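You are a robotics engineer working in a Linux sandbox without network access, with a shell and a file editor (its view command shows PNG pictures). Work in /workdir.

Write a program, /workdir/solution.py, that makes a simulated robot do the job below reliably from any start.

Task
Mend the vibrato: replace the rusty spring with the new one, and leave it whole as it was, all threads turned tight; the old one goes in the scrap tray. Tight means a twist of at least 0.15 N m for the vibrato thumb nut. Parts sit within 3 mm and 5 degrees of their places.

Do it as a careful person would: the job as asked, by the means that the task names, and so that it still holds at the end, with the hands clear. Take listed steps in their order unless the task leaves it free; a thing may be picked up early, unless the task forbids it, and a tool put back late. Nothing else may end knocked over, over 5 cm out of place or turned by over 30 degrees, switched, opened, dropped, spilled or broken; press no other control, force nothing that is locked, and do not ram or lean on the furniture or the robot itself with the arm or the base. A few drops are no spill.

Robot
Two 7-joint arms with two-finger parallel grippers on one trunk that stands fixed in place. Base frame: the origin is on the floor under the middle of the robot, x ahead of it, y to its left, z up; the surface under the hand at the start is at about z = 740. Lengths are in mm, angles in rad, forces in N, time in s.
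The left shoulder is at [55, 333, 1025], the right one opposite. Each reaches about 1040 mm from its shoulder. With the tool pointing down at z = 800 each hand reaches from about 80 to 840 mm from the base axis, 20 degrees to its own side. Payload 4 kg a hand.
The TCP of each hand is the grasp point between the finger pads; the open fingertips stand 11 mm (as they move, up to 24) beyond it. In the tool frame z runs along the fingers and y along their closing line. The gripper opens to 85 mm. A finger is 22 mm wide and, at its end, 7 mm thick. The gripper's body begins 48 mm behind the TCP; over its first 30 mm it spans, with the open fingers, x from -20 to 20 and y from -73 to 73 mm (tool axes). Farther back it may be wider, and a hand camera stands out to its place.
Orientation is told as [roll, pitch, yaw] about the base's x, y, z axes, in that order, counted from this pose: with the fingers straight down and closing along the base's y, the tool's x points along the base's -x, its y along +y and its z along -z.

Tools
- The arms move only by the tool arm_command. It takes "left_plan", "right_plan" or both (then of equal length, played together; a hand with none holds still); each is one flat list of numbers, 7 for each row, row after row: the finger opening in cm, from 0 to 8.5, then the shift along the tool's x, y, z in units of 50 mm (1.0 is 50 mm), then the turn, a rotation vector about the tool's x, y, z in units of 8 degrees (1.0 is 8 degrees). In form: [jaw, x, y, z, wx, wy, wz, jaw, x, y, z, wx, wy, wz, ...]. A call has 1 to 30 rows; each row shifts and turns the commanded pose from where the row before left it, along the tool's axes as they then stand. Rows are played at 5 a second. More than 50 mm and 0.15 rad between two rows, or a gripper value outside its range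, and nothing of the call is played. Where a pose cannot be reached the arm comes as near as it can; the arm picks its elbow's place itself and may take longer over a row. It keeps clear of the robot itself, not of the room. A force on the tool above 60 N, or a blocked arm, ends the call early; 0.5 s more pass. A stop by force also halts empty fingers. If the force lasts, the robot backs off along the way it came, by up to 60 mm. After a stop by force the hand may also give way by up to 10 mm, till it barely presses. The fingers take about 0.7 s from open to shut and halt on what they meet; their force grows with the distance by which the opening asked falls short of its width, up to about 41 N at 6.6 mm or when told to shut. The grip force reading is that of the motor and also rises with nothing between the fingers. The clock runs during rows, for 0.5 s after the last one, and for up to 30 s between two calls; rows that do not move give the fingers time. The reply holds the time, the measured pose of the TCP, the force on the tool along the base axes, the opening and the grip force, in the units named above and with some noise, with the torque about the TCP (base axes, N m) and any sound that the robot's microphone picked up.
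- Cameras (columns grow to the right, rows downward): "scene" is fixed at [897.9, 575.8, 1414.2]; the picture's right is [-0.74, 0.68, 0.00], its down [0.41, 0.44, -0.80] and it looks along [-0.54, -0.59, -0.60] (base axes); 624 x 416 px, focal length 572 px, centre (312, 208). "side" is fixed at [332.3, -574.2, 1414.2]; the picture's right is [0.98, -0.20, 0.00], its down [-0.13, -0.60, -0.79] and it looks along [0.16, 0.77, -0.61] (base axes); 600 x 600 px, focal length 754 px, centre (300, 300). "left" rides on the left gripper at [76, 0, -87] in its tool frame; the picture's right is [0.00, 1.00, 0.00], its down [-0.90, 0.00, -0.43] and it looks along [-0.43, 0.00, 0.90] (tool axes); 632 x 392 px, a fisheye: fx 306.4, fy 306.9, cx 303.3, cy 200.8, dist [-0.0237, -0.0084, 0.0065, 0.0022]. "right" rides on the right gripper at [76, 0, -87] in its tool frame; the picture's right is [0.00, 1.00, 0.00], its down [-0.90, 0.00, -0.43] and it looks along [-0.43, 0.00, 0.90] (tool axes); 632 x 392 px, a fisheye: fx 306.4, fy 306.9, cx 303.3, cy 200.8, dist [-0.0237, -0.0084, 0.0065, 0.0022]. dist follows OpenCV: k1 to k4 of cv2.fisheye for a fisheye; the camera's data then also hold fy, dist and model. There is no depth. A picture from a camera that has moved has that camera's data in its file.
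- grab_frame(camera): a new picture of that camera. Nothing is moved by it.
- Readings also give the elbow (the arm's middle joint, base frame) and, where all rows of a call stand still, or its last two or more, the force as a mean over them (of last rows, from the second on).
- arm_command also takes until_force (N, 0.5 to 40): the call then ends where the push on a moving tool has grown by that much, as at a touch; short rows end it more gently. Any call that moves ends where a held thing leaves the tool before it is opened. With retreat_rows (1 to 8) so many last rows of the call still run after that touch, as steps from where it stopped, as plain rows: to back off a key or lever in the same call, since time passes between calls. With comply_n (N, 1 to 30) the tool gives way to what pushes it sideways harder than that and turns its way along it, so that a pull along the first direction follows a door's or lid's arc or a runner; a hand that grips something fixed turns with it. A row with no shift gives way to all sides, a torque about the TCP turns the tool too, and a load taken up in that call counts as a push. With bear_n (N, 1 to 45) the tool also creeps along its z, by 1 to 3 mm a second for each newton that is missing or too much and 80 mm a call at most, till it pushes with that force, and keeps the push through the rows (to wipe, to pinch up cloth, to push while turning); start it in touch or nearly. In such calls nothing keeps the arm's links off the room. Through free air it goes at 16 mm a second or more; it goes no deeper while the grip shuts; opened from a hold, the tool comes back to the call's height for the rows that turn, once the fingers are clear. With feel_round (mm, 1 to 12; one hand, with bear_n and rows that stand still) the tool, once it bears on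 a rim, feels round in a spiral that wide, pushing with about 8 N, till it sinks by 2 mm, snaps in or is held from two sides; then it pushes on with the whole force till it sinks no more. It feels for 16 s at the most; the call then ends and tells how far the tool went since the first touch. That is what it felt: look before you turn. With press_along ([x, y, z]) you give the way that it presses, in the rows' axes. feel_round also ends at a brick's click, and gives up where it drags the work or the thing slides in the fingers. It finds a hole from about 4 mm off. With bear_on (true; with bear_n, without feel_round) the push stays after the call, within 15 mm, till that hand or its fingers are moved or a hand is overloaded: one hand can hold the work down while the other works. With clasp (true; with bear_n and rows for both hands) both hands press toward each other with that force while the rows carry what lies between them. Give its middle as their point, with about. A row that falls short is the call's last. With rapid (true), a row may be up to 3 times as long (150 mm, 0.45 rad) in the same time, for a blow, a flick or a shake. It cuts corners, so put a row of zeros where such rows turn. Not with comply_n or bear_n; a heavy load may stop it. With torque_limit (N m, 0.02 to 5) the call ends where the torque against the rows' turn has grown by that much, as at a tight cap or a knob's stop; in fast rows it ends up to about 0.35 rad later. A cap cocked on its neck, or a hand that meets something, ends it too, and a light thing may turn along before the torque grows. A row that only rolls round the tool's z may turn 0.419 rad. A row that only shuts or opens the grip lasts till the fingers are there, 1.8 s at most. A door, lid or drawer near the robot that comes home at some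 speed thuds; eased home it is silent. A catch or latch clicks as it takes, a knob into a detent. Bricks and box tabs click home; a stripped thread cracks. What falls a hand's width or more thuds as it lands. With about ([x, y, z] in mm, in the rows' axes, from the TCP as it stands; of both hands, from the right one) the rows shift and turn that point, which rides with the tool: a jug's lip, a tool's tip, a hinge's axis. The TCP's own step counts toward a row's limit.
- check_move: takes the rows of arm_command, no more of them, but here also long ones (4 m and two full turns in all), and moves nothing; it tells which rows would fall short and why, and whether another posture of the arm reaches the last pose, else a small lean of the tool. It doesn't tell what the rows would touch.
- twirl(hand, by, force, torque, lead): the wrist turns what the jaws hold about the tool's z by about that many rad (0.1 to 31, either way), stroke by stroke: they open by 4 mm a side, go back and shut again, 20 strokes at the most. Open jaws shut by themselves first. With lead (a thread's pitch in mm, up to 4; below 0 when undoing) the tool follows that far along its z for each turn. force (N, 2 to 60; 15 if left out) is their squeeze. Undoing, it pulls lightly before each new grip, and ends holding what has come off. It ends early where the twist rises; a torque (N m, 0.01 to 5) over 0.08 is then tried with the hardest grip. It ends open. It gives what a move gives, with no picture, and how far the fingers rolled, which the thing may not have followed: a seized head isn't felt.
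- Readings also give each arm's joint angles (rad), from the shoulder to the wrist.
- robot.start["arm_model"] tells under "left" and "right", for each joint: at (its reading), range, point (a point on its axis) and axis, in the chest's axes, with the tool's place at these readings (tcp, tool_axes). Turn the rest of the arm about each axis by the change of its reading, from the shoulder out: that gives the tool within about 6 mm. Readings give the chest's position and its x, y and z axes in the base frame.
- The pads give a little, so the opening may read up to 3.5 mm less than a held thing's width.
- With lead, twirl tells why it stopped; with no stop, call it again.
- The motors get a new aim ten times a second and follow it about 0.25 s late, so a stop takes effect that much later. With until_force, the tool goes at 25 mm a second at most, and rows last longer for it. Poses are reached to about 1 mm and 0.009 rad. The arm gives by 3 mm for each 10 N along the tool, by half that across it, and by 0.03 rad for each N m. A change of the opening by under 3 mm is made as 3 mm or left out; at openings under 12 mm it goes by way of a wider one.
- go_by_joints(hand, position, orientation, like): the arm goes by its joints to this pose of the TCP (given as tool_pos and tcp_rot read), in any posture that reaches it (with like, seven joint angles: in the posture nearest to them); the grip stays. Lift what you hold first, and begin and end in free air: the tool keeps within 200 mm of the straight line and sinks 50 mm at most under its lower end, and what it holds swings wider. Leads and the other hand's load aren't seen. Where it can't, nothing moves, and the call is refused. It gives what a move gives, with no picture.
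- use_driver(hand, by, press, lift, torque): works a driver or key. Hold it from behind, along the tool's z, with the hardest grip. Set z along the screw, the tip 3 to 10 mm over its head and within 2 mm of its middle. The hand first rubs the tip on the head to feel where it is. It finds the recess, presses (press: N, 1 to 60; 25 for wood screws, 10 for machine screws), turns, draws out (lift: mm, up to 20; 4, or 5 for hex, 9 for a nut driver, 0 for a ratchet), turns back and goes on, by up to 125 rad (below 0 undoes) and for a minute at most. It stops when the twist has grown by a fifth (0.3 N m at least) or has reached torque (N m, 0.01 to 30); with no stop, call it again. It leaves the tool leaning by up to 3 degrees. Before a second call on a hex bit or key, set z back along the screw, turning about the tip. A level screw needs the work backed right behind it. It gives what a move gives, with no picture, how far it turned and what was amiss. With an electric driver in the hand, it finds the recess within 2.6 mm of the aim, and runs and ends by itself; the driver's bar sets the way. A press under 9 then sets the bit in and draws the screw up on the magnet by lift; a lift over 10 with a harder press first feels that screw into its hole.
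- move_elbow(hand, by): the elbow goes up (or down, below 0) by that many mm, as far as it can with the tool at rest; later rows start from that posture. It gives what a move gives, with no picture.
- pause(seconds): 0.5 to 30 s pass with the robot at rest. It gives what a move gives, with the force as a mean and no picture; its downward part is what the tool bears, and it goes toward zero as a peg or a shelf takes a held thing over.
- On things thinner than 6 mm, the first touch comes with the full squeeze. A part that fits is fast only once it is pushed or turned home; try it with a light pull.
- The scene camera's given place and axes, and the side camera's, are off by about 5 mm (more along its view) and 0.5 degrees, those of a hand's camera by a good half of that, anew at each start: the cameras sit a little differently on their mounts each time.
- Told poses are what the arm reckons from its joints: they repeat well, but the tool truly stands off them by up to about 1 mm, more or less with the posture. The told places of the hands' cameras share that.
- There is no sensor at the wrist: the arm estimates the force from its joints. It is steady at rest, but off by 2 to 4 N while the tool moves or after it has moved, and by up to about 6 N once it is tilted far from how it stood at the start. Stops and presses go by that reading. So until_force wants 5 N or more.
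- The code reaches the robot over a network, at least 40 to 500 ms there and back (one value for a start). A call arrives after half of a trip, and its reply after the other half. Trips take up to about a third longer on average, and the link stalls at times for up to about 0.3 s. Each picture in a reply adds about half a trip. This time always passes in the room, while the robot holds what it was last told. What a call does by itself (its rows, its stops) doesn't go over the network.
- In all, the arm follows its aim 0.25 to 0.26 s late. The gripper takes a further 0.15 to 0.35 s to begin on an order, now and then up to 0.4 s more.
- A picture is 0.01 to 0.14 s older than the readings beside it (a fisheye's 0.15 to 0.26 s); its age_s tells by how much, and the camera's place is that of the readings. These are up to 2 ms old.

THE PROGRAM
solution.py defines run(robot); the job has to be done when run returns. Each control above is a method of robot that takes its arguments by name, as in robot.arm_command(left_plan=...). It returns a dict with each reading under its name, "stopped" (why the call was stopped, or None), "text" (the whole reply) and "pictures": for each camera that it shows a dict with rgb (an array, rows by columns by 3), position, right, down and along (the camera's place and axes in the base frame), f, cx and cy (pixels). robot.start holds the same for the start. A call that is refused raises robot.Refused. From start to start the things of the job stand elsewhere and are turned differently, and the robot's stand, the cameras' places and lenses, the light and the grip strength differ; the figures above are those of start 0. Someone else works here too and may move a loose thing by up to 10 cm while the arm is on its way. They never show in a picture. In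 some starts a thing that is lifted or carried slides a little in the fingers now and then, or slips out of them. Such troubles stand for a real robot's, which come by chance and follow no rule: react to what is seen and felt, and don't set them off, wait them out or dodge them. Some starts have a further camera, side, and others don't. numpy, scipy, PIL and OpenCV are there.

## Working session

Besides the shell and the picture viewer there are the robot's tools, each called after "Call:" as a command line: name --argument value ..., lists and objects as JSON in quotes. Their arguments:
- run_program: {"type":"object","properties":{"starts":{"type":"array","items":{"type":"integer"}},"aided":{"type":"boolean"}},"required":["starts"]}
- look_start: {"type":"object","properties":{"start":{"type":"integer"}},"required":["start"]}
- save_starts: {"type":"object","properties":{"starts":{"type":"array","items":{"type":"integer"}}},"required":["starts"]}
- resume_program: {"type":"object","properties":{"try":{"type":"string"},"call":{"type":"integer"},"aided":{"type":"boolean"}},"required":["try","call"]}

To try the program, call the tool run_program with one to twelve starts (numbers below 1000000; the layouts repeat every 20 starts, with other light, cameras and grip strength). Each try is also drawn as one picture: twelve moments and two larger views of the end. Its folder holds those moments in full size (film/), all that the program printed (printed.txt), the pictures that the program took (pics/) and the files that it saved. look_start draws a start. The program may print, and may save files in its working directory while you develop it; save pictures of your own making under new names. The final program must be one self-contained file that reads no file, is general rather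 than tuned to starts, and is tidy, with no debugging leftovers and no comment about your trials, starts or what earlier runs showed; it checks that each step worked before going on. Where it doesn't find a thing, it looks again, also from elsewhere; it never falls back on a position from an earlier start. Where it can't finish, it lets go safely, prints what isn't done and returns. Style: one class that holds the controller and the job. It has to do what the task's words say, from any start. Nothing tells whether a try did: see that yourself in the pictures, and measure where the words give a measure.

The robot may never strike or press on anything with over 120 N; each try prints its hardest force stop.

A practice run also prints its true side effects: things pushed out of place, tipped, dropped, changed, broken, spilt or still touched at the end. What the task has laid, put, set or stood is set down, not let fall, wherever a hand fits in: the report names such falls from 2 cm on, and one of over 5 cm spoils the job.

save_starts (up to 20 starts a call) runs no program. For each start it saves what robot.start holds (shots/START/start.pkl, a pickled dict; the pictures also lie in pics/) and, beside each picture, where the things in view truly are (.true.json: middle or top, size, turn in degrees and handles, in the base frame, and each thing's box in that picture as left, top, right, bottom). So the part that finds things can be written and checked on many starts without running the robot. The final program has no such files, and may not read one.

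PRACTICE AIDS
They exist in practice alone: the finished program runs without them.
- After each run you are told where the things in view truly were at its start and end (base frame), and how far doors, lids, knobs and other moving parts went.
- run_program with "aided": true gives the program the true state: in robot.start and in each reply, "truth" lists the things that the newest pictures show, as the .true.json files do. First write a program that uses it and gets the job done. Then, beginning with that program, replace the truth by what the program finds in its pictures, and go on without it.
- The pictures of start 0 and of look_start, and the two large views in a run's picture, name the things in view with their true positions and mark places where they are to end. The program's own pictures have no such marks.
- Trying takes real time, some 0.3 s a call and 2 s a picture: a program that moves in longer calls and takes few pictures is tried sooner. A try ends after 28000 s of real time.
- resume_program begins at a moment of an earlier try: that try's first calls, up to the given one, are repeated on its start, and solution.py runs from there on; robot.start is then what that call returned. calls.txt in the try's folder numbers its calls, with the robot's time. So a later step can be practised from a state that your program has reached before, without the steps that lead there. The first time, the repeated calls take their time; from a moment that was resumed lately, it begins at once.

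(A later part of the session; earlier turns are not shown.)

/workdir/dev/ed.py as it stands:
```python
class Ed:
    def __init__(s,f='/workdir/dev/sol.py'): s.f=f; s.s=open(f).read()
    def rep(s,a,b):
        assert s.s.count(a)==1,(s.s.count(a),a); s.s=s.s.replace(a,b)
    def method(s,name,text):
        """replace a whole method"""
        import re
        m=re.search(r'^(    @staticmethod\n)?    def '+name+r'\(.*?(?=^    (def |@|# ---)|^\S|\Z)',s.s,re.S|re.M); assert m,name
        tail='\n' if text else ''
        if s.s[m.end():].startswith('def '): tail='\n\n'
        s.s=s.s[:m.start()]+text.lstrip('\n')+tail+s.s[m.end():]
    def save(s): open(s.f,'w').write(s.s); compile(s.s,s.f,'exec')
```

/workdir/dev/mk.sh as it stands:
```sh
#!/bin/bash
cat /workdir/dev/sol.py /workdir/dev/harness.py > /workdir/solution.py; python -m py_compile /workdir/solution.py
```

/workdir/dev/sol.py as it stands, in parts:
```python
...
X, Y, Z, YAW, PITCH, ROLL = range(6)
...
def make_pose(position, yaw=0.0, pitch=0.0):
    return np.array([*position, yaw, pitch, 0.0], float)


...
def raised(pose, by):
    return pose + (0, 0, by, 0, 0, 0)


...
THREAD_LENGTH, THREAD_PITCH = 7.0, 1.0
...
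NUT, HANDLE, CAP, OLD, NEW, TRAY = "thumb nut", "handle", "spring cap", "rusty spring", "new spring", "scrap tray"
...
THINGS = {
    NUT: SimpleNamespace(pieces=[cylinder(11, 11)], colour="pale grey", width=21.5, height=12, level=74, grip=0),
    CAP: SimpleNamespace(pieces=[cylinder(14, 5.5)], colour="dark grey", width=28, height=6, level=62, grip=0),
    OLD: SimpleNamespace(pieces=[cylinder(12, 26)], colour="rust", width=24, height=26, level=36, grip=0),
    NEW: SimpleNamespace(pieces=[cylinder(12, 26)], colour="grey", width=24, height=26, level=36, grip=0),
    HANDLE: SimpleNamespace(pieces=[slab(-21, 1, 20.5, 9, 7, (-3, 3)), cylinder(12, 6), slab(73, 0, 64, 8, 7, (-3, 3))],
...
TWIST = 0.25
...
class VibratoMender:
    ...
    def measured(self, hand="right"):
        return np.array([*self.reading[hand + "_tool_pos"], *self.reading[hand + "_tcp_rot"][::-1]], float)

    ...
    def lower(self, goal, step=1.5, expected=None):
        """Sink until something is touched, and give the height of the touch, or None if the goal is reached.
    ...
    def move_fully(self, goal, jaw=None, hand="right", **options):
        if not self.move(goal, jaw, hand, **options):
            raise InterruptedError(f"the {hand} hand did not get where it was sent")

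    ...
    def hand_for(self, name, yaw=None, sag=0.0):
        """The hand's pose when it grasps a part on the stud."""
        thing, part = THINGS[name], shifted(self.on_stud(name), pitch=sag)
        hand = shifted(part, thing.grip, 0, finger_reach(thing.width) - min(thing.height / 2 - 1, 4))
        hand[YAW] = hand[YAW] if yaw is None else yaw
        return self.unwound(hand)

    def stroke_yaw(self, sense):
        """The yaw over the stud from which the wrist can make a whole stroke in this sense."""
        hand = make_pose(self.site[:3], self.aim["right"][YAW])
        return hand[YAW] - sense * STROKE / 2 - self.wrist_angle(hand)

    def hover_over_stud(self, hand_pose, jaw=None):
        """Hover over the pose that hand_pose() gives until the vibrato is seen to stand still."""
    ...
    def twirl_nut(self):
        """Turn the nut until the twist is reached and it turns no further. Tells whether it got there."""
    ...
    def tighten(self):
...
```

```bash
cd /workdir/dev; for s in 2000 2007; do echo == $s; n=$(grep -n "would not go home" ../runs/028_start$s/log.txt | head -1 | cut -d: -f1); sed -n "$((n-62)),$((n))p" ../runs/028_start$s/log.txt | cut -c1-170; done
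```

```text
== 2000
   > lower goal [351.0 -48.8 772.3 | -269.8 0.0 0.0] touch 790.3
112 t250 let_go<set_down<scrap r arm [351.4 -48.9 790.3 | 90.5 -0.1 0.1] F [-0.5, -0.4, 0.1] w 36.8 q7 -2.372     
113 t251 set_down<scrap<_run_code r arm [351.4 -49.3 825.1 | 90.4 -0.1 0.0] F [-0.2, 0.6, -1.4] w 36.8 q7 -2.363     
114 t252 travel<look_at<find r arm [351.2 -19.0 938.7 | 90.5 -0.1 0.0] F [0.6, 0.2, -1.5] w 60.0 q7 -2.395     
115 LOOK look<look_at<find 
   > detect scrap tray [351.0 -49.4 766.1 | 90.1 0.0 0.0] 0.98
116 LOOK look<check_scrapped<scrap 
   > detect rusty spring [351.1 -49.2 770.1 | 0.0 0.0 0.0] 1.00
   > insist DONE ['wrapped', 'rusty spring', 'scrap']
117 t255 travel<look_at<find r arm [483.9 2.7 877.3 | 90.4 -0.1 0.1] F [-0.8, -0.2, 0.6] w 60.0 q7 -2.244     
118 LOOK look<look_at<find 
   > detect new spring [482.2 -56.8 766.1 | 0.0 0.0 0.0] 1.00
   > plan_grasp [482.2 -56.8 785.7 | 89.9 0.0 0.0] cost -6.0 jaw 38 yaw 0.00 pitch 0.00
119 t257 travel<pick_up<fetch r arm [482.1 -56.8 820.8 | 90.0 -0.1 0.1] F [-1.1, 0.0, -0.6] w 38.0 q7 -2.159     
120 LOOK look<pick_up<fetch 
   > fit_resting new spring [482.2 -56.8 766.1 | 0.0 0.0 0.0] -> [481.9 -55.8 766.1 | 0.0 0.0 0.0] 1.00
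121 t259 pick_up<fetch<get_hold_of r arm [481.4 -55.9 808.3 | 90.1 0.0 0.1] F [0.1, -0.3, -0.5] w 38.0 q7 -2.161     
122 t261 lower<pick_up<fetch r arm [482.0 -55.0 785.8 | 90.1 -0.1 0.0] F [1.1, -0.6, 0.4] w 38.0 q7 -2.159     
   > lower goal [481.9 -55.8 785.7 | -270.1 0.0 0.0] touch None
123 t263 close_on<pick_up<fetch r arm [481.8 -55.1 786.3 | 90.1 -0.1 0.0] F [0.1, 0.0, -0.4] w 23.2 q7 -2.159     
   > close_on True [ -0.79  -0.   -20.24]
124 t264 pick_up<fetch<get_hold_of r arm [481.6 -55.6 797.8 | 90.1 -0.1 0.1] F [-0.6, -1.1, -2.1] w 23.2 q7 -2.157     
125 LOOK look<check_grasp<put_on 
   > fit_resting new spring [481.6 -56.3 777.6 | 90.1 -0.1 0.1] -> [481.6 -56.1 777.6 | 90.1 -0.1 0.1] 0.79
126 t266 travel<hover_over_stud<put_on r arm [481.6 -56.4 873.4 | 90.1 0.0 0.1] F [-0.1, -0.1, -2.2] w 23.2 q7 -2.162     
127 t269 travel<hover_over_stud<put_on r arm [417.4 157.0 880.7 | 90.1 -0.1 0.1] F [-0.5, -0.7, -0.4] w 23.2 q7 -2.515     
128 LOOK look<check_vibrato<hover_over_stud 
   > fit [418.7 156.1 753.1 | 90.0 0.0 0.0] 0.97 mount [-0.8 -0.6 -7.2 | -0.1 0.2 -0.2]
129 t270 put_on<put_on<_run_code r arm [418.2 157.0 870.2 | 90.1 -0.1 0.1] F [-0.2, 0.0, 0.3] w 23.2 q7 -2.513     
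130 t277 lower<feel_way_home<put_on r arm [418.6 156.8 829.7 | 90.1 -0.1 0.1] F [-0.3, -2.0, -0.1] w 23.2 q7 -2.51 STOP stopped in row 30 (right hand): the force on the t
131 t279 lower<feel_way_home<put_on r arm [418.6 156.8 829.7 | 90.1 -0.1 0.1] F [-0.3, -1.9, -0.1] w 23.2 q7 -2.51 STOP stopped in row 5 (right hand): the force on the to
   > lower goal [418.7 156.9 817.3 | -270.0 0.0 0.0] touch 829.7
132 t281 feel_way_home<put_on<put_on r arm [418.2 157.2 827.2 | 90.1 -0.2 -0.1] F [1.2, 1.3, -1.3] w 23.2 q7 -2.512     
133 t283 lower<feel_way_home<put_on r arm [418.5 157.4 825.7 | 90.1 -0.1 0.0] F [0.8, 0.5, 0.3] w 23.2 q7 -2.508 STOP stopped in row 6 (right hand): the force on the tool
134 t285 lower<feel_way_home<put_on r arm [418.4 157.4 825.7 | 90.1 -0.1 0.0] F [0.9, 0.5, 0.6] w 23.2 q7 -2.508 STOP stopped in row 6 (right hand): the force on the tool
   > lower goal [418.2 157.2 817.3 | -270.0 0.0 0.0] touch 825.7
135 t287 feel_way_home<put_on<put_on r arm [418.3 157.4 825.6 | 90.0 -0.1 -0.1] F [2.2, -0.5, 2.3] w 23.2 q7 -2.51     
136 t289 feel_way_home<put_on<put_on r arm [418.4 157.3 825.6 | 90.1 -0.2 0.0] F [0.8, 1.5, 2.9] w 23.2 q7 -2.506     
137 t291 feel_way_home<put_on<put_on r arm [418.2 157.8 825.6 | 90.0 -0.1 -0.1] F [2.9, -0.2, 2.4] w 23.2 q7 -2.51     
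138 t293 feel_way_home<put_on<put_on r arm [418.3 157.1 825.7 | 90.1 -0.4 -0.1] F [2.6, 3.0, 1.2] w 23.2 q7 -2.505     
139 t294 feel_way_home<put_on<put_on r arm [418.5 157.4 825.7 | 90.1 0.0 0.1] F [0.0, -1.1, 3.4] w 23.2 q7 -2.506     
140 t296 feel_way_home<put_on<put_on r arm [417.8 158.2 825.8 | 90.0 0.0 -0.1] F [3.3, -1.7, 3.2] w 23.2 q7 -2.512     
141 t298 feel_way_home<put_on<put_on r arm [417.9 156.9 825.8 | 90.0 -0.5 -0.3] F [4.5, 3.8, 2.6] w 23.2 q7 -2.508     
142 t300 feel_way_home<put_on<put_on r arm [418.3 157.0 825.7 | 90.1 -0.2 0.2] F [-1.0, 1.1, 4.7] w 23.2 q7 -2.503     
143 t302 feel_way_home<put_on<put_on r arm [419.3 158.4 825.7 | 90.0 0.1 0.1] F [-0.5, -1.2, 3.4] w 23.2 q7 -2.505     
144 t304 feel_way_home<put_on<put_on r arm [417.9 158.2 825.8 | 89.9 -0.1 -0.2] F [3.6, -0.1, 1.5] w 23.2 q7 -2.512     
145 t306 feel_way_home<put_on<put_on r arm [417.7 157.0 826.0 | 90.0 -0.4 -0.3] F [4.4, 3.4, 2.1] w 23.2 q7 -2.506     
146 t308 feel_way_home<put_on<put_on r arm [417.8 156.8 826.0 | 90.1 -0.5 0.0] F [1.0, 3.9, 2.4] w 23.2 q7 -2.501     
147 t310 feel_way_home<put_on<put_on r arm [419.4 156.9 825.7 | 90.1 -0.1 0.3] F [-2.1, -0.9, 4.0] w 23.2 q7 -2.499     
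148 t312 feel_way_home<put_on<put_on r arm [419.3 158.3 825.7 | 90.0 0.2 0.1] F [0.2, -3.4, 4.6] w 23.2 q7 -2.506     
149 t314 feel_way_home<put_on<put_on r arm [418.0 158.6 826.0 | 89.9 0.2 -0.1] F [3.1, -2.8, 2.8] w 23.2 q7 -2.512     
150 t316 feel_way_home<put_on<put_on r arm [417.4 157.6 825.9 | 89.9 -0.3 -0.3] F [5.2, 1.5, 2.0] w 23.2 q7 -2.508     
   > feel_way_home new spring False offset [-1.31  0.7   3.6 ]
151 t319 lift_off_stud<put_on<put_on r arm [414.1 156.3 875.3 | 90.1 -0.1 0.1] F [-0.4, -1.4, -2.4] w 23.2 q7 -2.505     
   > free_spot [532.0 40.8 786.3 | 90.0 0.0 0.0]
152 t321 travel<set_down<park r arm [532.0 41.0 872.9 | 90.1 -0.1 0.2] F [0.9, -0.8, 0.0] w 23.2 q7 -2.234     
153 t323 travel<set_down<park r arm [532.1 41.6 797.8 | 90.1 -0.1 0.1] F [-0.9, -0.8, -0.5] w 23.2 q7 -2.231     
154 t325 lower<set_down<park r arm [531.9 41.3 789.8 | 90.1 -0.1 0.1] F [-1.0, -0.9, -0.8] w 23.2 q7 -2.231 STOP stopped in row 8 (right hand): the force on the tool chan
155 t327 lower<set_down<park r arm [531.8 41.3 789.8 | 90.1 0.0 0.1] F [-0.8, -1.0, -0.6] w 23.2 q7 -2.229 STOP stopped in row 5 (right hand): the force on the tool chang
   > lower goal [532.0 40.8 768.3 | -270.0 0.0 0.0] touch 789.8
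156 t328 let_go<set_down<park r arm [531.8 41.3 789.8 | 90.1 0.0 0.1] F [-0.4, -0.6, -1.2] w 37.6 q7 -2.229     
157 t329 set_down<park<put_on r arm [531.7 40.9 824.5 | 90.1 -0.1 0.0] F [-0.3, -0.6, -0.2] w 37.6 q7 -2.227     
!! InterruptedError bring the new spring would not go home
== 2007
120 LOOK look<look_at<find 
   > detect new spring [464.0 -185.4 766.3 | 0.0 0.0 0.0] 1.00
   > plan_grasp [464.0 -185.4 785.9 | 180.5 0.0 0.0] cost -6.0 jaw 38 yaw 0.00 pitch 0.00
121 t281 travel<pick_up<fetch r arm [463.5 -184.6 820.5 | -179.3 0.1 0.2] F [-1.4, -0.4, 1.0] w 37.6 q7 -0.483     
122 LOOK look<pick_up<fetch 
   > fit_resting new spring [464.0 -185.4 766.3 | 0.0 0.0 0.0] -> [464.0 -185.4 766.3 | 0.0 0.0 0.0] 0.00
!! InterruptedError bring the new spring is not where it was a moment ago
123 t283 travel<look_at<find r arm [403.8 -185.2 878.0 | -179.3 0.2 0.2] F [-0.3, 0.6, -0.5] w 60.7 q7 -0.508     
124 LOOK look<look_at<find 
   > detect new spring 
125 t287 travel<look_at<find r arm [464.5 -215.4 942.7 | -89.4 0.0 0.0] F [-3.7, 0.1, 1.8] w 60.7 q7 1.021     
126 LOOK look<look_at<find 
   > detect new spring [545.2 -142.8 766.3 | 0.0 0.0 0.0] 0.77
127 t290 travel<look_at<find r arm [546.0 -202.7 877.7 | -89.5 -0.1 -0.1] F [-1.4, -0.7, 1.2] w 60.7 q7 0.998     
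128 LOOK look<look_at<find 
   > detect new spring [545.3 -143.1 766.3 | 0.0 0.0 0.0] 1.00
   > plan_grasp [545.3 -143.1 785.9 | 270.5 0.0 0.0] cost -6.0 jaw 38 yaw 0.00 pitch 0.00
129 t293 travel<pick_up<fetch r arm [544.9 -142.1 820.3 | -89.5 -0.1 0.0] F [-1.8, 0.4, 3.0] w 37.6 q7 0.86     
130 LOOK look<pick_up<fetch 
   > fit_resting new spring [545.3 -143.1 766.3 | 0.0 0.0 0.0] -> [545.8 -144.4 766.3 | 0.0 0.0 0.0] 0.96
131 t294 pick_up<fetch<get_hold_of r arm [546.1 -144.6 808.9 | -89.5 -0.1 0.0] F [-2.7, 0.3, 2.9] w 37.6 q7 0.857     
132 t297 lower<pick_up<fetch r arm [545.4 -144.8 785.5 | -89.5 0.0 0.0] F [-1.7, -0.2, 1.9] w 37.6 q7 0.843     
   > lower goal [545.8 -144.4 785.9 | -89.5 0.0 0.0] touch None
133 t300 close_on<pick_up<fetch r arm [545.4 -144.7 785.7 | -89.5 0.0 0.0] F [-1.7, -0.2, 2.1] w 24.0 q7 0.843     
   > close_on True [ -0.28   0.   -19.44]
134 t301 pick_up<fetch<get_hold_of r arm [546.1 -144.1 797.9 | -89.5 0.0 0.1] F [-3.3, -0.6, 1.0] w 24.0 q7 0.85     
135 LOOK look<check_grasp<put_on 
   > fit_resting new spring [546.1 -143.8 778.5 | -89.5 0.0 0.1] -> [546.1 -143.6 778.5 | -89.5 0.0 0.1] 1.00
136 t303 travel<hover_over_stud<put_on r arm [546.4 -144.4 872.6 | -89.5 0.0 0.0] F [-1.7, 0.4, 0.4] w 24.0 q7 0.901     
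137 t309 travel<hover_over_stud<put_on r arm [418.6 53.2 878.9 | 90.6 0.0 -0.1] F [-0.3, -2.2, 1.1] w 24.0 q7 -2.211     
138 LOOK look<check_vibrato<hover_over_stud 
   > fit [418.9 52.9 753.3 | 90.6 0.0 0.0] 0.98 mount [-0.4 0.7 3.7 | 0.0 0.2 0.1]
139 t311 put_on<put_on<_run_code r arm [419.0 53.3 868.9 | 90.7 0.0 -0.1] F [-1.5, -1.6, 2.8] w 24.0 q7 -2.206     
140 t318 lower<feel_way_home<put_on r arm [419.0 53.0 828.7 | 90.7 0.0 -0.1] F [-1.6, 1.4, 2.2] w 24.0 q7 -2.189 STOP stopped in row 30 (right hand): the force on the too
141 t320 lower<feel_way_home<put_on r arm [419.1 53.1 828.7 | 90.7 0.0 -0.1] F [-1.6, 1.0, 2.0] w 24.0 q7 -2.189 STOP stopped in row 5 (right hand): the force on the tool
   > lower goal [418.9 53.2 816.7 | -269.4 0.0 0.0] touch 828.7
142 t322 feel_way_home<put_on<put_on r arm [418.9 53.0 828.7 | 90.7 0.0 -0.3] F [-0.8, 1.1, 3.1] w 24.0 q7 -2.19     
143 t324 feel_way_home<put_on<put_on r arm [419.2 52.6 828.7 | 90.7 0.0 0.0] F [-4.2, 1.1, 6.7] w 24.0 q7 -2.187     
144 t326 feel_way_home<put_on<put_on r arm [418.9 54.1 828.6 | 90.7 0.0 -0.3] F [-0.7, 1.1, 4.3] w 24.0 q7 -2.192     
145 t329 feel_way_home<put_on<put_on r arm [417.6 52.8 828.6 | 90.8 -0.1 0.0] F [-3.4, 2.4, 5.0] w 24.0 q7 -2.185     
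146 t331 feel_way_home<put_on<put_on r arm [420.9 53.3 828.5 | 90.6 0.1 -0.2] F [-2.5, -0.7, 8.2] w 24.0 q7 -2.19     
147 t333 feel_way_home<put_on<put_on r arm [418.0 54.2 828.4 | 90.7 0.0 -0.2] F [1.0, 0.4, 4.9] w 24.0 q7 -2.192     
148 t335 feel_way_home<put_on<put_on r arm [417.0 52.3 828.3 | 90.8 -0.2 -0.1] F [-1.3, 3.0, 5.4] w 24.0 q7 -2.185     
149 t337 feel_way_home<put_on<put_on r arm [420.6 51.7 828.6 | 90.7 0.0 -0.1] F [-1.7, 0.6, 5.9] w 24.0 q7 -2.183     
150 t339 feel_way_home<put_on<put_on r arm [420.8 53.2 828.6 | 90.5 0.2 -0.2] F [-1.4, -3.4, 7.3] w 24.0 q7 -2.192     
151 t341 feel_way_home<put_on<put_on r arm [418.2 54.9 828.5 | 90.7 0.0 -0.3] F [1.3, -1.5, 3.4] w 24.0 q7 -2.192     
152 t343 feel_way_home<put_on<put_on r arm [417.4 51.2 828.3 | 90.7 -0.1 -0.3] F [-0.4, -0.7, 5.5] w 24.0 q7 -2.187     
153 t345 feel_way_home<put_on<put_on r arm [419.8 50.6 828.7 | 90.7 0.0 -0.1] F [-3.8, 1.4, 4.8] w 24.0 q7 -2.182     
154 t348 feel_way_home<put_on<put_on r arm [422.4 51.7 828.7 | 90.7 0.0 -0.1] F [-5.4, -0.8, 7.3] w 24.0 q7 -2.182     
155 t350 feel_way_home<put_on<put_on r arm [422.9 53.5 828.7 | 90.5 0.3 -0.3] F [-3.5, -4.7, 8.1] w 24.0 q7 -2.192     
156 t352 feel_way_home<put_on<put_on r arm [418.4 55.5 828.4 | 90.7 -0.1 -0.4] F [-0.3, 0.4, 4.4] w 24.0 q7 -2.194     
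157 t354 feel_way_home<put_on<put_on r arm [415.7 52.8 828.5 | 90.7 -0.2 -0.1] F [-2.0, 0.5, 5.0] w 24.0 q7 -2.189     
   > feel_way_home new spring False offset [-3.15 -0.37  6.8 ]
158 t357 lift_off_stud<put_on<put_on r arm [416.3 51.8 873.7 | 90.7 -0.1 -0.2] F [0.0, -1.0, 0.0] w 24.0 q7 -2.204     
   > free_spot [340.0 -55.7 785.7 | 90.6 0.0 0.0]
159 t360 travel<set_down<park r arm [339.4 -55.6 872.9 | 90.7 -0.1 -0.2] F [-0.8, 2.3, 0.9] w 24.0 q7 -2.15     
160 t361 travel<set_down<park r arm [339.8 -56.4 797.8 | 90.7 0.0 -0.1] F [-1.4, -0.2, 3.3] w 24.0 q7 -2.077     
161 t364 lower<set_down<park r arm [340.1 -55.8 788.5 | 90.7 0.0 -0.1] F [-2.1, -0.2, 1.7] w 24.0 q7 -2.068 STOP stopped in row 8 (right hand): the force on the tool chan
162 t365 lower<set_down<park r arm [340.1 -55.8 788.5 | 90.7 0.0 -0.1] F [-2.8, -0.7, 1.7] w 24.0 q7 -2.068 STOP stopped in row 4 (right hand): the force on the tool chan
   > lower goal [340.0 -55.7 767.7 | -269.4 0.0 0.0] touch 788.5
163 t367 let_go<set_down<park r arm [340.1 -55.8 788.5 | 90.7 0.0 -0.1] F [-2.7, -0.4, 1.2] w 36.7 q7 -2.066     
164 t368 set_down<park<put_on r arm [340.4 -55.2 824.3 | 90.7 -0.1 -0.2] F [-2.3, -0.9, 0.2] w 36.7 q7 -2.096     
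!! InterruptedError bring the new spring would not go home
```

```bash
cd /workdir/dev; cat > /tmp/e1.py <<'EOF'
from ed import Ed
e=Ed()
e.method('twirl_nut','''    def twirl_nut(self):
        """Turn the nut down by about one turn. Tells whether the twist is reached and the nut turns no further."""
        self.reading.update(self.robot.twirl(hand="right", by=7.0, force=20, lead=THREAD_PITCH, torque=TWIST))
        self.aim["right"], self.jaw["right"] = self.measured(), self.reading["right_grip_width"]
        rolled = abs(self.reading["fingers rolled"])
        self.nut_rise = max(0.0, self.nut_rise - THREAD_PITCH * rolled / (2 * np.pi))
        return "torque asked for" in (self.reading["stopped"] or "") and rolled < 0.15
''')
e.method('tighten','''    def tighten(self):
        """Twirl the nut tight. The hand drifts as it twirls, so it is set on the nut anew for each turn."""
        seat = self.hover_over_stud(lambda: self.hand_for(NUT, self.stroke_yaw(-1)), THINGS[NUT].width + 12)
        tight = False
        for _ in range(14):
            hand = make_pose(raised(seat, self.nut_rise + 0.5)[:3], self.aim["right"][YAW])
            touch = self.lower(hand, step=4)
            if touch is not None and touch > hand[Z] + 3:
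                break
            tight = self.twirl_nut()
            if tight or self.jaw["right"] < THINGS[NUT].width:
                break
        self.move_fully(make_pose(raised(self.aim["right"], 30)[:3], self.aim["right"][YAW]))
        if not tight:
            raise InterruptedError("the nut did not come tight")
''')
e.save()
EOF
python - <<'EOF'
import sys; sys.path.insert(0,'.'); exec(open('/tmp/e1.py').read())
EOF
./mk.sh; awk 'length>120' sol.py; grep -n -A28 "def twirl_nut" sol.py
```

```text
1264:    def twirl_nut(self):
1265-        """Turn the nut down by about one turn. Tells whether the twist is reached and the nut turns no further."""
1266-        self.reading.update(self.robot.twirl(hand="right", by=7.0, force=20, lead=THREAD_PITCH, torque=TWIST))
1267-        self.aim["right"], self.jaw["right"] = self.measured(), self.reading["right_grip_width"]
1268-        rolled = abs(self.reading["fingers rolled"])
1269-        self.nut_rise = max(0.0, self.nut_rise - THREAD_PITCH * rolled / (2 * np.pi))
1270-        return "torque asked for" in (self.reading["stopped"] or "") and rolled < 0.15
1271-
1272-    def tighten(self):
1273-        """Twirl the nut tight. The hand drifts as it twirls, so it is set on the nut anew for each turn."""
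1274-        seat = self.hover_over_stud(lambda: self.hand_for(NUT, self.stroke_yaw(-1)), THINGS[NUT].width + 12)
1275-        tight = False
1276-        for _ in range(14):
1277-            hand = make_pose(raised(seat, self.nut_rise + 0.5)[:3], self.aim["right"][YAW])
1278-            touch = self.lower(hand, step=4)
1279-            if touch is not None and touch > hand[Z] + 3:
1280-                break
1281-            tight = self.twirl_nut()
1282-            if tight or self.jaw["right"] < THINGS[NUT].width:
1283-                break
1284-        self.move_fully(make_pose(raised(self.aim["right"], 30)[:3], self.aim["right"][YAW]))
1285-        if not tight:
1286-            raise InterruptedError("the nut did not come tight")
1287-
1288-    def all_is_home(self):
1289-        """See whether the tail of the handle is in line, and feel whether the nut is all the way down."""
1290-        self.hover_over_stud(lambda: self.hand_for(NUT, self.site[YAW] - QUARTER))
1291-        view = self.look()
1292-        self.model(HANDLE, view)
```

Call:
run_program --starts '[2001,2012,2013,2014,2015,2016,2017,2018,2019,2021,2023,2025]' --aided false

```text
start 2001: the program ran to its end; ended at 653 s after 251 calls; force stops 0; side effects: none; picture: runs/029_start2001/film.png
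truly, at the start (base frame, mm): spring middle [368.0, -131.0, 766.0], turned 97.0 degrees; spring cap middle [370.0, 5.0, 818.0], turned -90.0 degrees; vibrato handle middle [370.0, 53.0, 824.0], turned -90.0 degrees; vibrato thumb nut middle [370.0, 5.0, 833.0], turned -90.0 degrees; rusty spring middle [370.0, 5.0, 802.0], turned -90.0 degrees; scrap tray top [273.0, 18.0, 757.0], turned 98.0 degrees; flannel middle [665.0, 333.0, 760.0], its own corners [[660.0, 436.0, 741.0], [599.0, 326.0, 742.0], [670.0, 209.0, 754.0], [735.0, 430.0, 741.0]], 30% lying open; spring vibrato middle [396.0, 10.0, 793.0], turned -90.0 degrees; vibrato leaflet middle [706.0, -83.0, 873.0], turned -82.0 degrees; vibrato work board middle [376.0, 35.0, 750.0], turned -90.0 degrees; red scrap dish middle [273.0, 18.0, 766.0], turned 98.0 degrees
truly, at the end (base frame, mm): spring middle [374.0, 4.0, 802.0], turned 80.0 degrees; spring cap middle [373.0, 4.0, 818.0], turned -88.0 degrees; vibrato handle middle [373.0, 52.0, 824.0], turned -90.0 degrees; vibrato thumb nut middle [373.0, 4.0, 833.0], turned -51.0 degrees; rusty spring middle [275.0, 18.0, 770.0], turned -81.0 degrees; scrap tray top [273.0, 18.0, 757.0], turned 98.0 degrees; spring vibrato middle [399.0, 10.0, 793.0], turned -90.0 degrees; vibrato work board middle [376.0, 35.0, 750.0], turned -90.0 degrees; red scrap dish middle [273.0, 18.0, 766.0], turned 98.0 degrees; flannel middle [665.0, 333.0, 760.0], its own corners [[660.0, 436.0, 741.0], [599.0, 326.0, 742.0], [670.0, 209.0, 754.0], [735.0, 430.0, 741.0]], 30% lying open; vibrato leaflet middle [706.0, -83.0, 873.0], turned -82.0 degrees
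Trying again: the new spring did not sit well in the fingers.
The vibrato is mended.

start 2012: the program ran to its end; ended at 542 s after 222 calls; force stops 0; side effects: none; picture: runs/029_start2012/film.png
truly, at the start (base frame, mm): spring middle [573.0, -104.0, 766.0], turned -144.0 degrees; spring cap middle [420.0, 5.0, 818.0], turned -90.0 degrees; vibrato handle middle [420.0, 53.0, 824.0], turned -90.0 degrees; vibrato thumb nut middle [420.0, 5.0, 833.0], turned -90.0 degrees; rusty spring middle [420.0, 5.0, 802.0], turned -90.0 degrees; scrap tray top [407.0, -170.0, 757.0], turned -171.0 degrees; red scrap dish middle [407.0, -170.0, 766.0], turned -171.0 degrees; spring vibrato middle [446.0, 10.0, 793.0], turned -90.0 degrees; vibrato leaflet middle [771.0, -143.0, 873.0], turned -82.0 degrees; vibrato work board middle [426.0, 35.0, 750.0], turned -90.0 degrees; flannel middle [715.0, 333.0, 760.0], its own corners [[710.0, 436.0, 741.0], [649.0, 326.0, 742.0], [720.0, 209.0, 754.0], [785.0, 430.0, 741.0]], 30% lying open
truly, at the end (base frame, mm): spring middle [416.0, 7.0, 802.0], turned -160.0 degrees; spring cap middle [417.0, 6.0, 818.0], turned -91.0 degrees; vibrato handle middle [417.0, 54.0, 824.0], turned -91.0 degrees; vibrato thumb nut middle [416.0, 6.0, 833.0], turned 71.0 degrees; rusty spring middle [406.0, -170.0, 770.0], turned -81.0 degrees; scrap tray top [407.0, -170.0, 757.0], turned -171.0 degrees; spring vibrato middle [442.0, 11.0, 793.0], turned -91.0 degrees; vibrato work board middle [426.0, 35.0, 750.0], turned -90.0 degrees; red scrap dish middle [407.0, -170.0, 766.0], turned -171.0 degrees; flannel middle [715.0, 333.0, 760.0], its own corners [[710.0, 436.0, 741.0], [649.0, 326.0, 742.0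], [720.0, 209.0, 754.0], [785.0, 430.0, 741.0]], 30% lying open; vibrato leaflet middle [771.0, -143.0, 873.0], turned -82.0 degrees
The vibrato is mended.

start 2013: the program ran to its end; ended at 601 s after 217 calls; force stops 0; side effects: none; picture: runs/029_start2013/film.png
truly, at the start (base frame, mm): spring middle [521.0, -195.0, 766.0], turned 137.0 degrees; spring cap middle [420.0, -45.0, 818.0], turned -90.0 degrees; vibrato handle middle [420.0, 3.0, 824.0], turned -90.0 degrees; vibrato thumb nut middle [420.0, -45.0, 833.0], turned -90.0 degrees; rusty spring middle [420.0, -45.0, 802.0], turned -90.0 degrees; scrap tray top [393.0, -210.0, 757.0], turned 162.0 degrees; red scrap dish middle [393.0, -210.0, 766.0], turned 162.0 degrees; vibrato leaflet middle [720.0, -201.0, 873.0], turned -82.0 degrees; spring vibrato middle [446.0, -40.0, 793.0], turned -90.0 degrees; vibrato work board middle [426.0, -15.0, 750.0], turned -90.0 degrees; flannel middle [715.0, 284.0, 760.0], its own corners [[710.0, 386.0, 741.0], [649.0, 276.0, 742.0], [720.0, 159.0, 754.0], [785.0, 380.0, 741.0]], 30% lying open
truly, at the end (base frame, mm): spring middle [414.0, -47.0, 802.0], turned 152.0 degrees; spring cap middle [415.0, -47.0, 818.0], turned -91.0 degrees; vibrato handle middle [414.0, 1.0, 824.0], turned -90.0 degrees; vibrato thumb nut middle [415.0, -47.0, 833.0], turned 169.0 degrees; rusty spring middle [393.0, -210.0, 770.0], turned -108.0 degrees; scrap tray top [393.0, -210.0, 757.0], turned 162.0 degrees; spring vibrato middle [441.0, -42.0, 793.0], turned -90.0 degrees; vibrato work board middle [426.0, -15.0, 750.0], turned -90.0 degrees; red scrap dish middle [393.0, -210.0, 766.0], turned 162.0 degrees; vibrato leaflet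 middle [720.0, -201.0, 873.0], turned -82.0 degrees; flannel middle [715.0, 284.0, 760.0], its own corners [[710.0, 386.0, 741.0], [649.0, 276.0, 742.0], [720.0, 159.0, 754.0], [785.0, 380.0, 741.0]], 30% lying open; care kit work board middle [466.0, -185.0, 576.0], turned -90.0 degrees
The vibrato is mended.

start 2014: the program ran to its end; ended at 754 s after 364 calls; force stops 0; side effects: none; picture: runs/029_start2014/film.png
truly, at the start (base frame, mm): spring middle [486.0, -210.0, 766.0], turned 123.0 degrees; spring cap middle [470.0, 5.0, 818.0], turned -90.0 degrees; vibrato handle middle [470.0, 53.0, 824.0], turned -90.0 degrees; vibrato thumb nut middle [470.0, 5.0, 833.0], turned -90.0 degrees; rusty spring middle [470.0, 5.0, 802.0], turned -90.0 degrees; scrap tray top [401.0, -200.0, 757.0], turned -90.0 degrees; spring vibrato middle [496.0, 10.0, 793.0], turned -90.0 degrees; vibrato work board middle [476.0, 35.0, 750.0], turned -90.0 degrees; red scrap dish middle [401.0, -200.0, 766.0], turned -90.0 degrees; vibrato leaflet middle [787.0, -127.0, 873.0], turned -97.0 degrees; flannel middle [765.0, 334.0, 760.0], its own corners [[760.0, 436.0, 741.0], [699.0, 326.0, 742.0], [770.0, 210.0, 754.0], [835.0, 430.0, 741.0]], 30% lying open
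truly, at the end (base frame, mm): spring middle [486.0, -210.0, 766.0], turned 123.0 degrees; spring cap middle [469.0, 5.0, 818.0], turned -90.0 degrees; vibrato handle middle [411.0, 79.0, 756.0], turned -94.0 degrees; vibrato thumb nut middle [379.0, -55.0, 759.0], turned -66.0 degrees; rusty spring middle [469.0, 5.0, 802.0], turned -89.0 degrees; scrap tray top [401.0, -200.0, 757.0], turned -90.0 degrees; red scrap dish middle [401.0, -200.0, 766.0], turned -90.0 degrees; vibrato work board middle [476.0, 35.0, 750.0], turned -90.0 degrees; spring vibrato middle [495.0, 10.0, 793.0], turned -89.0 degrees; flannel middle [765.0, 334.0, 760.0], its own corners [[760.0, 436.0, 741.0], [699.0, 326.0, 742.0], [770.0, 210.0, 754.0], [835.0, 430.0, 741.0]], 30% lying open; vibrato leaflet middle [787.0, -127.0, 873.0], turned -97.0 degrees
Trying again: the handle slipped out of the fingers.
Trying again: there is no room to grasp the handle.
Trying again: there is no room to grasp the handle.
Trying again: there is no room to grasp the handle.
Trying again: there is no room to grasp the handle.
Trying again: the handle is not where it was a moment ago.
Trying again: there is no room to grasp the handle.
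Trying again: there is no room to grasp the handle.
Stopped: the handle is nowhere to be seen. Not done: take off the handle; take off the spring cap; put the rusty spring in the scrap tray; put on the new spring; put the spring cap back; put the handle back; screw the thumb nut on; tighten the thumb nut; leave the handle and the nut home.

start 2015: the program ran to its end; ended at 558 s after 220 calls; force stops 0; side effects: none; picture: runs/029_start2015/film.png
truly, at the start (base frame, mm): spring middle [454.0, -160.0, 766.0], turned 165.0 degrees; spring cap middle [370.0, 55.0, 818.0], turned -90.0 degrees; vibrato handle middle [370.0, 103.0, 824.0], turned -90.0 degrees; vibrato thumb nut middle [370.0, 55.0, 833.0], turned -90.0 degrees; rusty spring middle [370.0, 55.0, 802.0], turned -90.0 degrees; scrap tray top [301.0, -150.0, 757.0], turned -90.0 degrees; red scrap dish middle [301.0, -150.0, 766.0], turned -90.0 degrees; spring vibrato middle [396.0, 60.0, 793.0], turned -90.0 degrees; vibrato work board middle [376.0, 85.0, 750.0], turned -90.0 degrees; vibrato leaflet middle [680.0, 16.0, 873.0], turned -89.0 degrees
truly, at the end (base frame, mm): spring middle [370.0, 53.0, 802.0], turned 167.0 degrees; spring cap middle [370.0, 52.0, 818.0], turned -89.0 degrees; vibrato handle middle [370.0, 100.0, 824.0], turned -90.0 degrees; vibrato thumb nut middle [370.0, 53.0, 833.0], turned 46.0 degrees; rusty spring middle [301.0, -150.0, 770.0], turned -89.0 degrees; scrap tray top [301.0, -150.0, 757.0], turned -90.0 degrees; spring vibrato middle [396.0, 59.0, 793.0], turned -89.0 degrees; vibrato work board middle [376.0, 85.0, 750.0], turned -90.0 degrees; red scrap dish middle [301.0, -150.0, 766.0], turned -90.0 degrees; vibrato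 leaflet middle [680.0, 16.0, 873.0], turned -89.0 degrees; flannel middle [665.0, 383.0, 760.0], its own corners [[660.0, 486.0, 741.0], [599.0, 376.0, 742.0], [670.0, 259.0, 754.0], [735.0, 480.0, 741.0]], 30% lying open
The vibrato is mended.

start 2016: the program ran to its end; ended at 563 s after 238 calls; force stops 0; side effects: none; picture: runs/029_start2016/film.png
truly, at the start (base frame, mm): spring middle [580.0, -152.0, 766.0], turned -53.0 degrees; spring cap middle [470.0, 105.0, 818.0], turned -90.0 degrees; vibrato handle middle [470.0, 153.0, 824.0], turned -90.0 degrees; vibrato thumb nut middle [470.0, 105.0, 833.0], turned -90.0 degrees; rusty spring middle [470.0, 105.0, 802.0], turned -90.0 degrees; scrap tray top [488.0, -90.0, 757.0], turned 96.0 degrees; red scrap dish middle [488.0, -90.0, 766.0], turned 96.0 degrees; spring vibrato middle [496.0, 110.0, 793.0], turned -90.0 degrees; vibrato work board middle [476.0, 135.0, 750.0], turned -90.0 degrees; vibrato leaflet middle [759.0, 55.0, 873.0], turned -88.0 degrees
truly, at the end (base frame, mm): spring middle [464.0, 105.0, 802.0], turned -145.0 degrees; spring cap middle [464.0, 105.0, 818.0], turned -94.0 degrees; vibrato handle middle [465.0, 152.0, 824.0], turned -91.0 degrees; vibrato thumb nut middle [464.0, 105.0, 833.0], turned 44.0 degrees; rusty spring middle [486.0, -90.0, 770.0], turned -84.0 degrees; scrap tray top [488.0, -90.0, 757.0], turned 96.0 degrees; spring vibrato middle [490.0, 110.0, 793.0], turned -91.0 degrees; vibrato work board middle [476.0, 135.0, 750.0], turned -90.0 degrees; red scrap dish middle [488.0, -90.0, 766.0], turned 96.0 degrees; vibrato leaflet middle [759.0, 55.0, 873.0], turned -88.0 degrees; flannel middle [765.0, 434.0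, 760.0], its own corners [[760.0, 536.0, 741.0], [699.0, 426.0, 742.0], [770.0, 310.0, 754.0], [835.0, 530.0, 741.0]], 30% lying open
Trying again: the new spring is not where it was a moment ago.
The vibrato is mended.

start 2017: the program ran to its end; ended at 554 s after 241 calls; force stops 0; side effects: none; picture: runs/029_start2017/film.png
truly, at the start (base frame, mm): spring middle [407.0, -217.0, 766.0], turned 77.0 degrees; spring cap middle [370.0, 5.0, 818.0], turned -90.0 degrees; vibrato handle middle [370.0, 53.0, 824.0], turned -90.0 degrees; vibrato thumb nut middle [370.0, 5.0, 833.0], turned -90.0 degrees; rusty spring middle [370.0, 5.0, 802.0], turned -90.0 degrees; scrap tray top [518.0, -151.0, 757.0], turned -95.0 degrees; red scrap dish middle [518.0, -151.0, 766.0], turned -95.0 degrees; spring vibrato middle [396.0, 10.0, 793.0], turned -90.0 degrees; flannel middle [665.0, 333.0, 760.0], its own corners [[660.0, 436.0, 741.0], [599.0, 326.0, 742.0], [670.0, 209.0, 754.0], [735.0, 430.0, 741.0]], 30% lying open; vibrato work board middle [376.0, 35.0, 750.0], turned -90.0 degrees; vibrato leaflet middle [707.0, -65.0, 873.0], turned -92.0 degrees
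truly, at the end (base frame, mm): spring middle [370.0, 5.0, 802.0], turned 76.0 degrees; spring cap middle [371.0, 5.0, 818.0], turned -91.0 degrees; vibrato handle middle [371.0, 53.0, 824.0], turned -90.0 degrees; vibrato thumb nut middle [371.0, 6.0, 833.0], turned 56.0 degrees; rusty spring middle [519.0, -154.0, 770.0], turned -95.0 degrees; scrap tray top [518.0, -151.0, 757.0], turned -95.0 degrees; spring vibrato middle [397.0, 11.0, 793.0], turned -90.0 degrees; vibrato work board middle [376.0, 35.0, 750.0], turned -90.0 degrees; red scrap dish middle [518.0, -151.0, 766.0], turned -95.0 degrees; flannel middle [665.0, 333.0, 760.0], its own corners [[660.0, 436.0, 741.0], [599.0, 326.0, 742.0], [670.0, 209.0, 754.0], [735.0, 430.0, 741.0]], 30% lying open; vibrato leaflet middle [707.0, -65.0, 873.0], turned -92.0 degrees
Trying again: the new spring did not sit well in the fingers.
The vibrato is mended.

start 2018: the program ran to its end; ended at 603 s after 229 calls; force stops 0; side effects: none; picture: runs/029_start2018/film.png
truly, at the start (base frame, mm): spring middle [539.0, -152.0, 753.0], turned 150.0 degrees; spring cap middle [370.0, 5.0, 818.0], turned -90.0 degrees; vibrato handle middle [370.0, 53.0, 824.0], turned -90.0 degrees; vibrato thumb nut middle [370.0, 5.0, 833.0], turned -90.0 degrees; rusty spring middle [370.0, 5.0, 802.0], turned -90.0 degrees; scrap tray top [371.0, -186.0, 757.0], turned 82.0 degrees; red scrap dish middle [371.0, -186.0, 766.0], turned 82.0 degrees; spring vibrato middle [396.0, 10.0, 793.0], turned -90.0 degrees; vibrato work board middle [376.0, 35.0, 750.0], turned -90.0 degrees; vibrato leaflet middle [703.0, -20.0, 873.0], turned -86.0 degrees; flannel middle [665.0, 333.0, 760.0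], its own corners [[660.0, 436.0, 741.0], [599.0, 326.0, 742.0], [670.0, 209.0, 754.0], [735.0, 430.0, 741.0]], 30% lying open
truly, at the end (base frame, mm): spring middle [367.0, 3.0, 802.0], turned 59.0 degrees; spring cap middle [367.0, 3.0, 818.0], turned -91.0 degrees; vibrato handle middle [368.0, 50.0, 824.0], turned -91.0 degrees; vibrato thumb nut middle [368.0, 3.0, 833.0], turned 45.0 degrees; rusty spring middle [370.0, -186.0, 770.0], turned -98.0 degrees; scrap tray top [371.0, -186.0, 757.0], turned 82.0 degrees; spring vibrato middle [394.0, 8.0, 793.0], turned -90.0 degrees; vibrato work board middle [376.0, 35.0, 750.0], turned -90.0 degrees; red scrap dish middle [371.0, -186.0, 766.0], turned 82.0 degrees; vibrato leaflet middle [703.0, -20.0, 873.0], turned -86.0 degrees; flannel middle [665.0, 333.0, 760.0], its own corners [[660.0, 436.0, 741.0], [599.0, 326.0, 742.0], [670.0, 209.0, 754.0], [735.0, 430.0, 741.0]], 30% lying open
The vibrato is mended.

start 2019: the program ran to its end; ended at 549 s after 224 calls; force stops 0; side effects: none; picture: runs/029_start2019/film.png
truly, at the start (base frame, mm): spring middle [663.0, 18.0, 766.0], turned -123.0 degrees; spring cap middle [520.0, 105.0, 818.0], turned -90.0 degrees; vibrato handle middle [520.0, 153.0, 824.0], turned -90.0 degrees; vibrato thumb nut middle [520.0, 105.0, 833.0], turned -90.0 degrees; rusty spring middle [520.0, 105.0, 802.0], turned -90.0 degrees; scrap tray top [509.0, -92.0, 757.0], turned -63.0 degrees; red scrap dish middle [509.0, -92.0, 766.0], turned -63.0 degrees; spring vibrato middle [546.0, 110.0, 793.0], turned -90.0 degrees; vibrato work board middle [526.0, 135.0, 750.0], turned -90.0 degrees; vibrato leaflet middle [844.0, -35.0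, 873.0], turned -97.0 degrees
truly, at the end (base frame, mm): spring middle [514.0, 104.0, 802.0], turned 44.0 degrees; spring cap middle [514.0, 104.0, 818.0], turned -93.0 degrees; vibrato handle middle [516.0, 152.0, 824.0], turned -91.0 degrees; vibrato thumb nut middle [515.0, 105.0, 833.0], turned 179.0 degrees; rusty spring middle [509.0, -92.0, 770.0], turned -63.0 degrees; scrap tray top [509.0, -92.0, 757.0], turned -63.0 degrees; spring vibrato middle [541.0, 109.0, 793.0], turned -91.0 degrees; vibrato work board middle [526.0, 135.0, 750.0], turned -90.0 degrees; red scrap dish middle [509.0, -92.0, 766.0], turned -63.0 degrees; flannel middle [815.0, 433.0, 760.0], its own corners [[810.0, 536.0, 741.0], [749.0, 426.0, 742.0], [820.0, 309.0, 754.0], [885.0, 530.0, 741.0]], 30% lying open; vibrato leaflet middle [844.0, -35.0, 873.0], turned -97.0 degrees
Trying again: the new spring is not where it was a moment ago.
The vibrato is mended.

start 2021: the program ran to its end; ended at 987 s after 634 calls; force stops 0; side effects: none; picture: runs/029_start2021/film.png
truly, at the start (base frame, mm): spring middle [368.0, -131.0, 766.0], turned 97.0 degrees; spring cap middle [370.0, 5.0, 818.0], turned -90.0 degrees; vibrato handle middle [370.0, 53.0, 824.0], turned -90.0 degrees; vibrato thumb nut middle [370.0, 5.0, 833.0], turned -90.0 degrees; rusty spring middle [370.0, 5.0, 802.0], turned -90.0 degrees; scrap tray top [273.0, 18.0, 757.0], turned 98.0 degrees; vibrato leaflet middle [706.0, -83.0, 873.0], turned -82.0 degrees; spring vibrato middle [396.0, 10.0, 793.0], turned -90.0 degrees; flannel middle [665.0, 333.0, 760.0], its own corners [[660.0, 436.0, 741.0], [599.0, 326.0, 742.0], [670.0, 209.0, 754.0], [735.0, 430.0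, 741.0]], 30% lying open; vibrato work board middle [376.0, 35.0, 750.0], turned -90.0 degrees; red scrap dish middle [273.0, 18.0, 766.0], turned 98.0 degrees
truly, at the end (base frame, mm): spring middle [368.0, 7.0, 802.0], turned 82.0 degrees; spring cap middle [293.0, -138.0, 756.0], turned -85.0 degrees; vibrato handle middle [492.0, 139.0, 756.0], turned -90.0 degrees; vibrato thumb nut middle [257.0, -130.0, 759.0], turned 124.0 degrees; rusty spring middle [272.0, 19.0, 770.0], turned -77.0 degrees; scrap tray top [273.0, 18.0, 757.0], turned 98.0 degrees; spring vibrato middle [394.0, 12.0, 793.0], turned -90.0 degrees; vibrato work board middle [376.0, 35.0, 750.0], turned -90.0 degrees; red scrap dish middle [273.0, 18.0, 766.0], turned 98.0 degrees; vibrato leaflet middle [706.0, -83.0, 873.0], turned -82.0 degrees; flannel middle [665.0, 333.0, 760.0], its own corners [[660.0, 436.0, 741.0], [599.0, 326.0, 742.0], [670.0, 209.0, 754.0], [735.0, 430.0, 741.0]], 30% lying open
Trying again: the new spring did not sit well in the fingers.
Trying again: the fingers missed the spring cap.
Trying again: the fingers missed the spring cap.
Trying again: there is no room to grasp the spring cap.
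Trying again: the spring cap is not where it was a moment ago.
Trying again: the fingers missed the spring cap.
Trying again: the spring cap is not where it was a moment ago.
Trying again: there is no room to grasp the spring cap.
Trying again: the fingers missed the spring cap.
Trying again: there is no room to grasp the spring cap.
Trying again: the fingers missed the spring cap.
Trying again: the fingers missed the spring cap.
Trying again: there is no room to grasp the spring cap.
Trying again: there is no room to grasp the spring cap.
Trying again: there is no room to grasp the spring cap.
Stopped: too many tries went wrong. Not done: put the spring cap back; put the handle back; screw the thumb nut on; tighten the thumb nut; leave the handle and the nut home.

start 2023: the program ran to its end; ended at 613 s after 252 calls; force stops 0; side effects: none; picture: runs/029_start2023/film.png
truly, at the start (base frame, mm): spring middle [559.0, -93.0, 752.0], turned -86.0 degrees; spring cap middle [370.0, 105.0, 818.0], turned -90.0 degrees; vibrato handle middle [370.0, 153.0, 824.0], turned -90.0 degrees; vibrato thumb nut middle [370.0, 105.0, 833.0], turned -90.0 degrees; rusty spring middle [370.0, 105.0, 802.0], turned -90.0 degrees; scrap tray top [367.0, -112.0, 757.0], turned -51.0 degrees; red scrap dish middle [367.0, -112.0, 766.0], turned -51.0 degrees; spring vibrato middle [396.0, 110.0, 793.0], turned -90.0 degrees; vibrato work board middle [376.0, 135.0, 750.0], turned -90.0 degrees; vibrato leaflet middle [718.0, 81.0, 873.0], turned -97.0 degrees; flannel middle [665.0, 433.0, 760.0], its own corners [[660.0, 536.0, 741.0], [599.0, 426.0, 742.0], [670.0, 309.0, 754.0], [735.0, 530.0, 741.0]], 30% lying open
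truly, at the end (base frame, mm): spring middle [373.0, 104.0, 802.0], turned -166.0 degrees; spring cap middle [373.0, 104.0, 818.0], turned -90.0 degrees; vibrato handle middle [373.0, 152.0, 824.0], turned -91.0 degrees; vibrato thumb nut middle [372.0, 105.0, 833.0], turned -39.0 degrees; rusty spring middle [366.0, -112.0, 770.0], turned -51.0 degrees; scrap tray top [367.0, -112.0, 757.0], turned -51.0 degrees; spring vibrato middle [398.0, 110.0, 793.0], turned -90.0 degrees; vibrato work board middle [376.0, 135.0, 750.0], turned -90.0 degrees; red scrap dish middle [367.0, -112.0, 766.0], turned -51.0 degrees; flannel middle [665.0, 433.0, 760.0], its own corners [[660.0, 536.0, 741.0], [599.0, 426.0, 742.0], [670.0, 309.0, 754.0], [735.0, 530.0, 741.0]], 30% lying open; vibrato leaflet middle [718.0, 81.0, 873.0], turned -97.0 degrees
The vibrato is mended.

start 2025: the program ran to its end; ended at 583 s after 250 calls; force stops 0; side effects: none; picture: runs/029_start2025/film.png
truly, at the start (base frame, mm): spring middle [541.0, -177.0, 753.0], turned 118.0 degrees; spring cap middle [370.0, 5.0, 818.0], turned -90.0 degrees; vibrato handle middle [370.0, 53.0, 824.0], turned -90.0 degrees; vibrato thumb nut middle [370.0, 5.0, 833.0], turned -90.0 degrees; rusty spring middle [370.0, 5.0, 802.0], turned -90.0 degrees; scrap tray top [301.0, -200.0, 757.0], turned -90.0 degrees; spring vibrato middle [396.0, 10.0, 793.0], turned -90.0 degrees; vibrato work board middle [376.0, 35.0, 750.0], turned -90.0 degrees; red scrap dish middle [301.0, -200.0, 766.0], turned -90.0 degrees; vibrato leaflet middle [718.0, -22.0, 873.0], turned -84.0 degrees
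truly, at the end (base frame, mm): spring middle [362.0, 4.0, 802.0], turned 27.0 degrees; spring cap middle [362.0, 5.0, 818.0], turned -92.0 degrees; vibrato handle middle [363.0, 52.0, 824.0], turned -91.0 degrees; vibrato thumb nut middle [363.0, 5.0, 833.0], turned 43.0 degrees; rusty spring middle [299.0, -200.0, 770.0], turned -89.0 degrees; scrap tray top [301.0, -200.0, 757.0], turned -90.0 degrees; spring vibrato middle [389.0, 10.0, 793.0], turned -90.0 degrees; vibrato work board middle [376.0, 35.0, 750.0], turned -90.0 degrees; red scrap dish middle [301.0, -200.0, 766.0], turned -90.0 degrees; flannel middle [665.0, 333.0, 760.0], its own corners [[660.0, 436.0, 741.0], [599.0, 326.0, 742.0], [670.0, 209.0, 754.0], [735.0, 430.0, 741.0]], 30% lying open; vibrato leaflet middle [718.0, -22.0, 873.0], turned -84.0 degrees
Trying again: the tray is not where it was.
The vibrato is mended.
```

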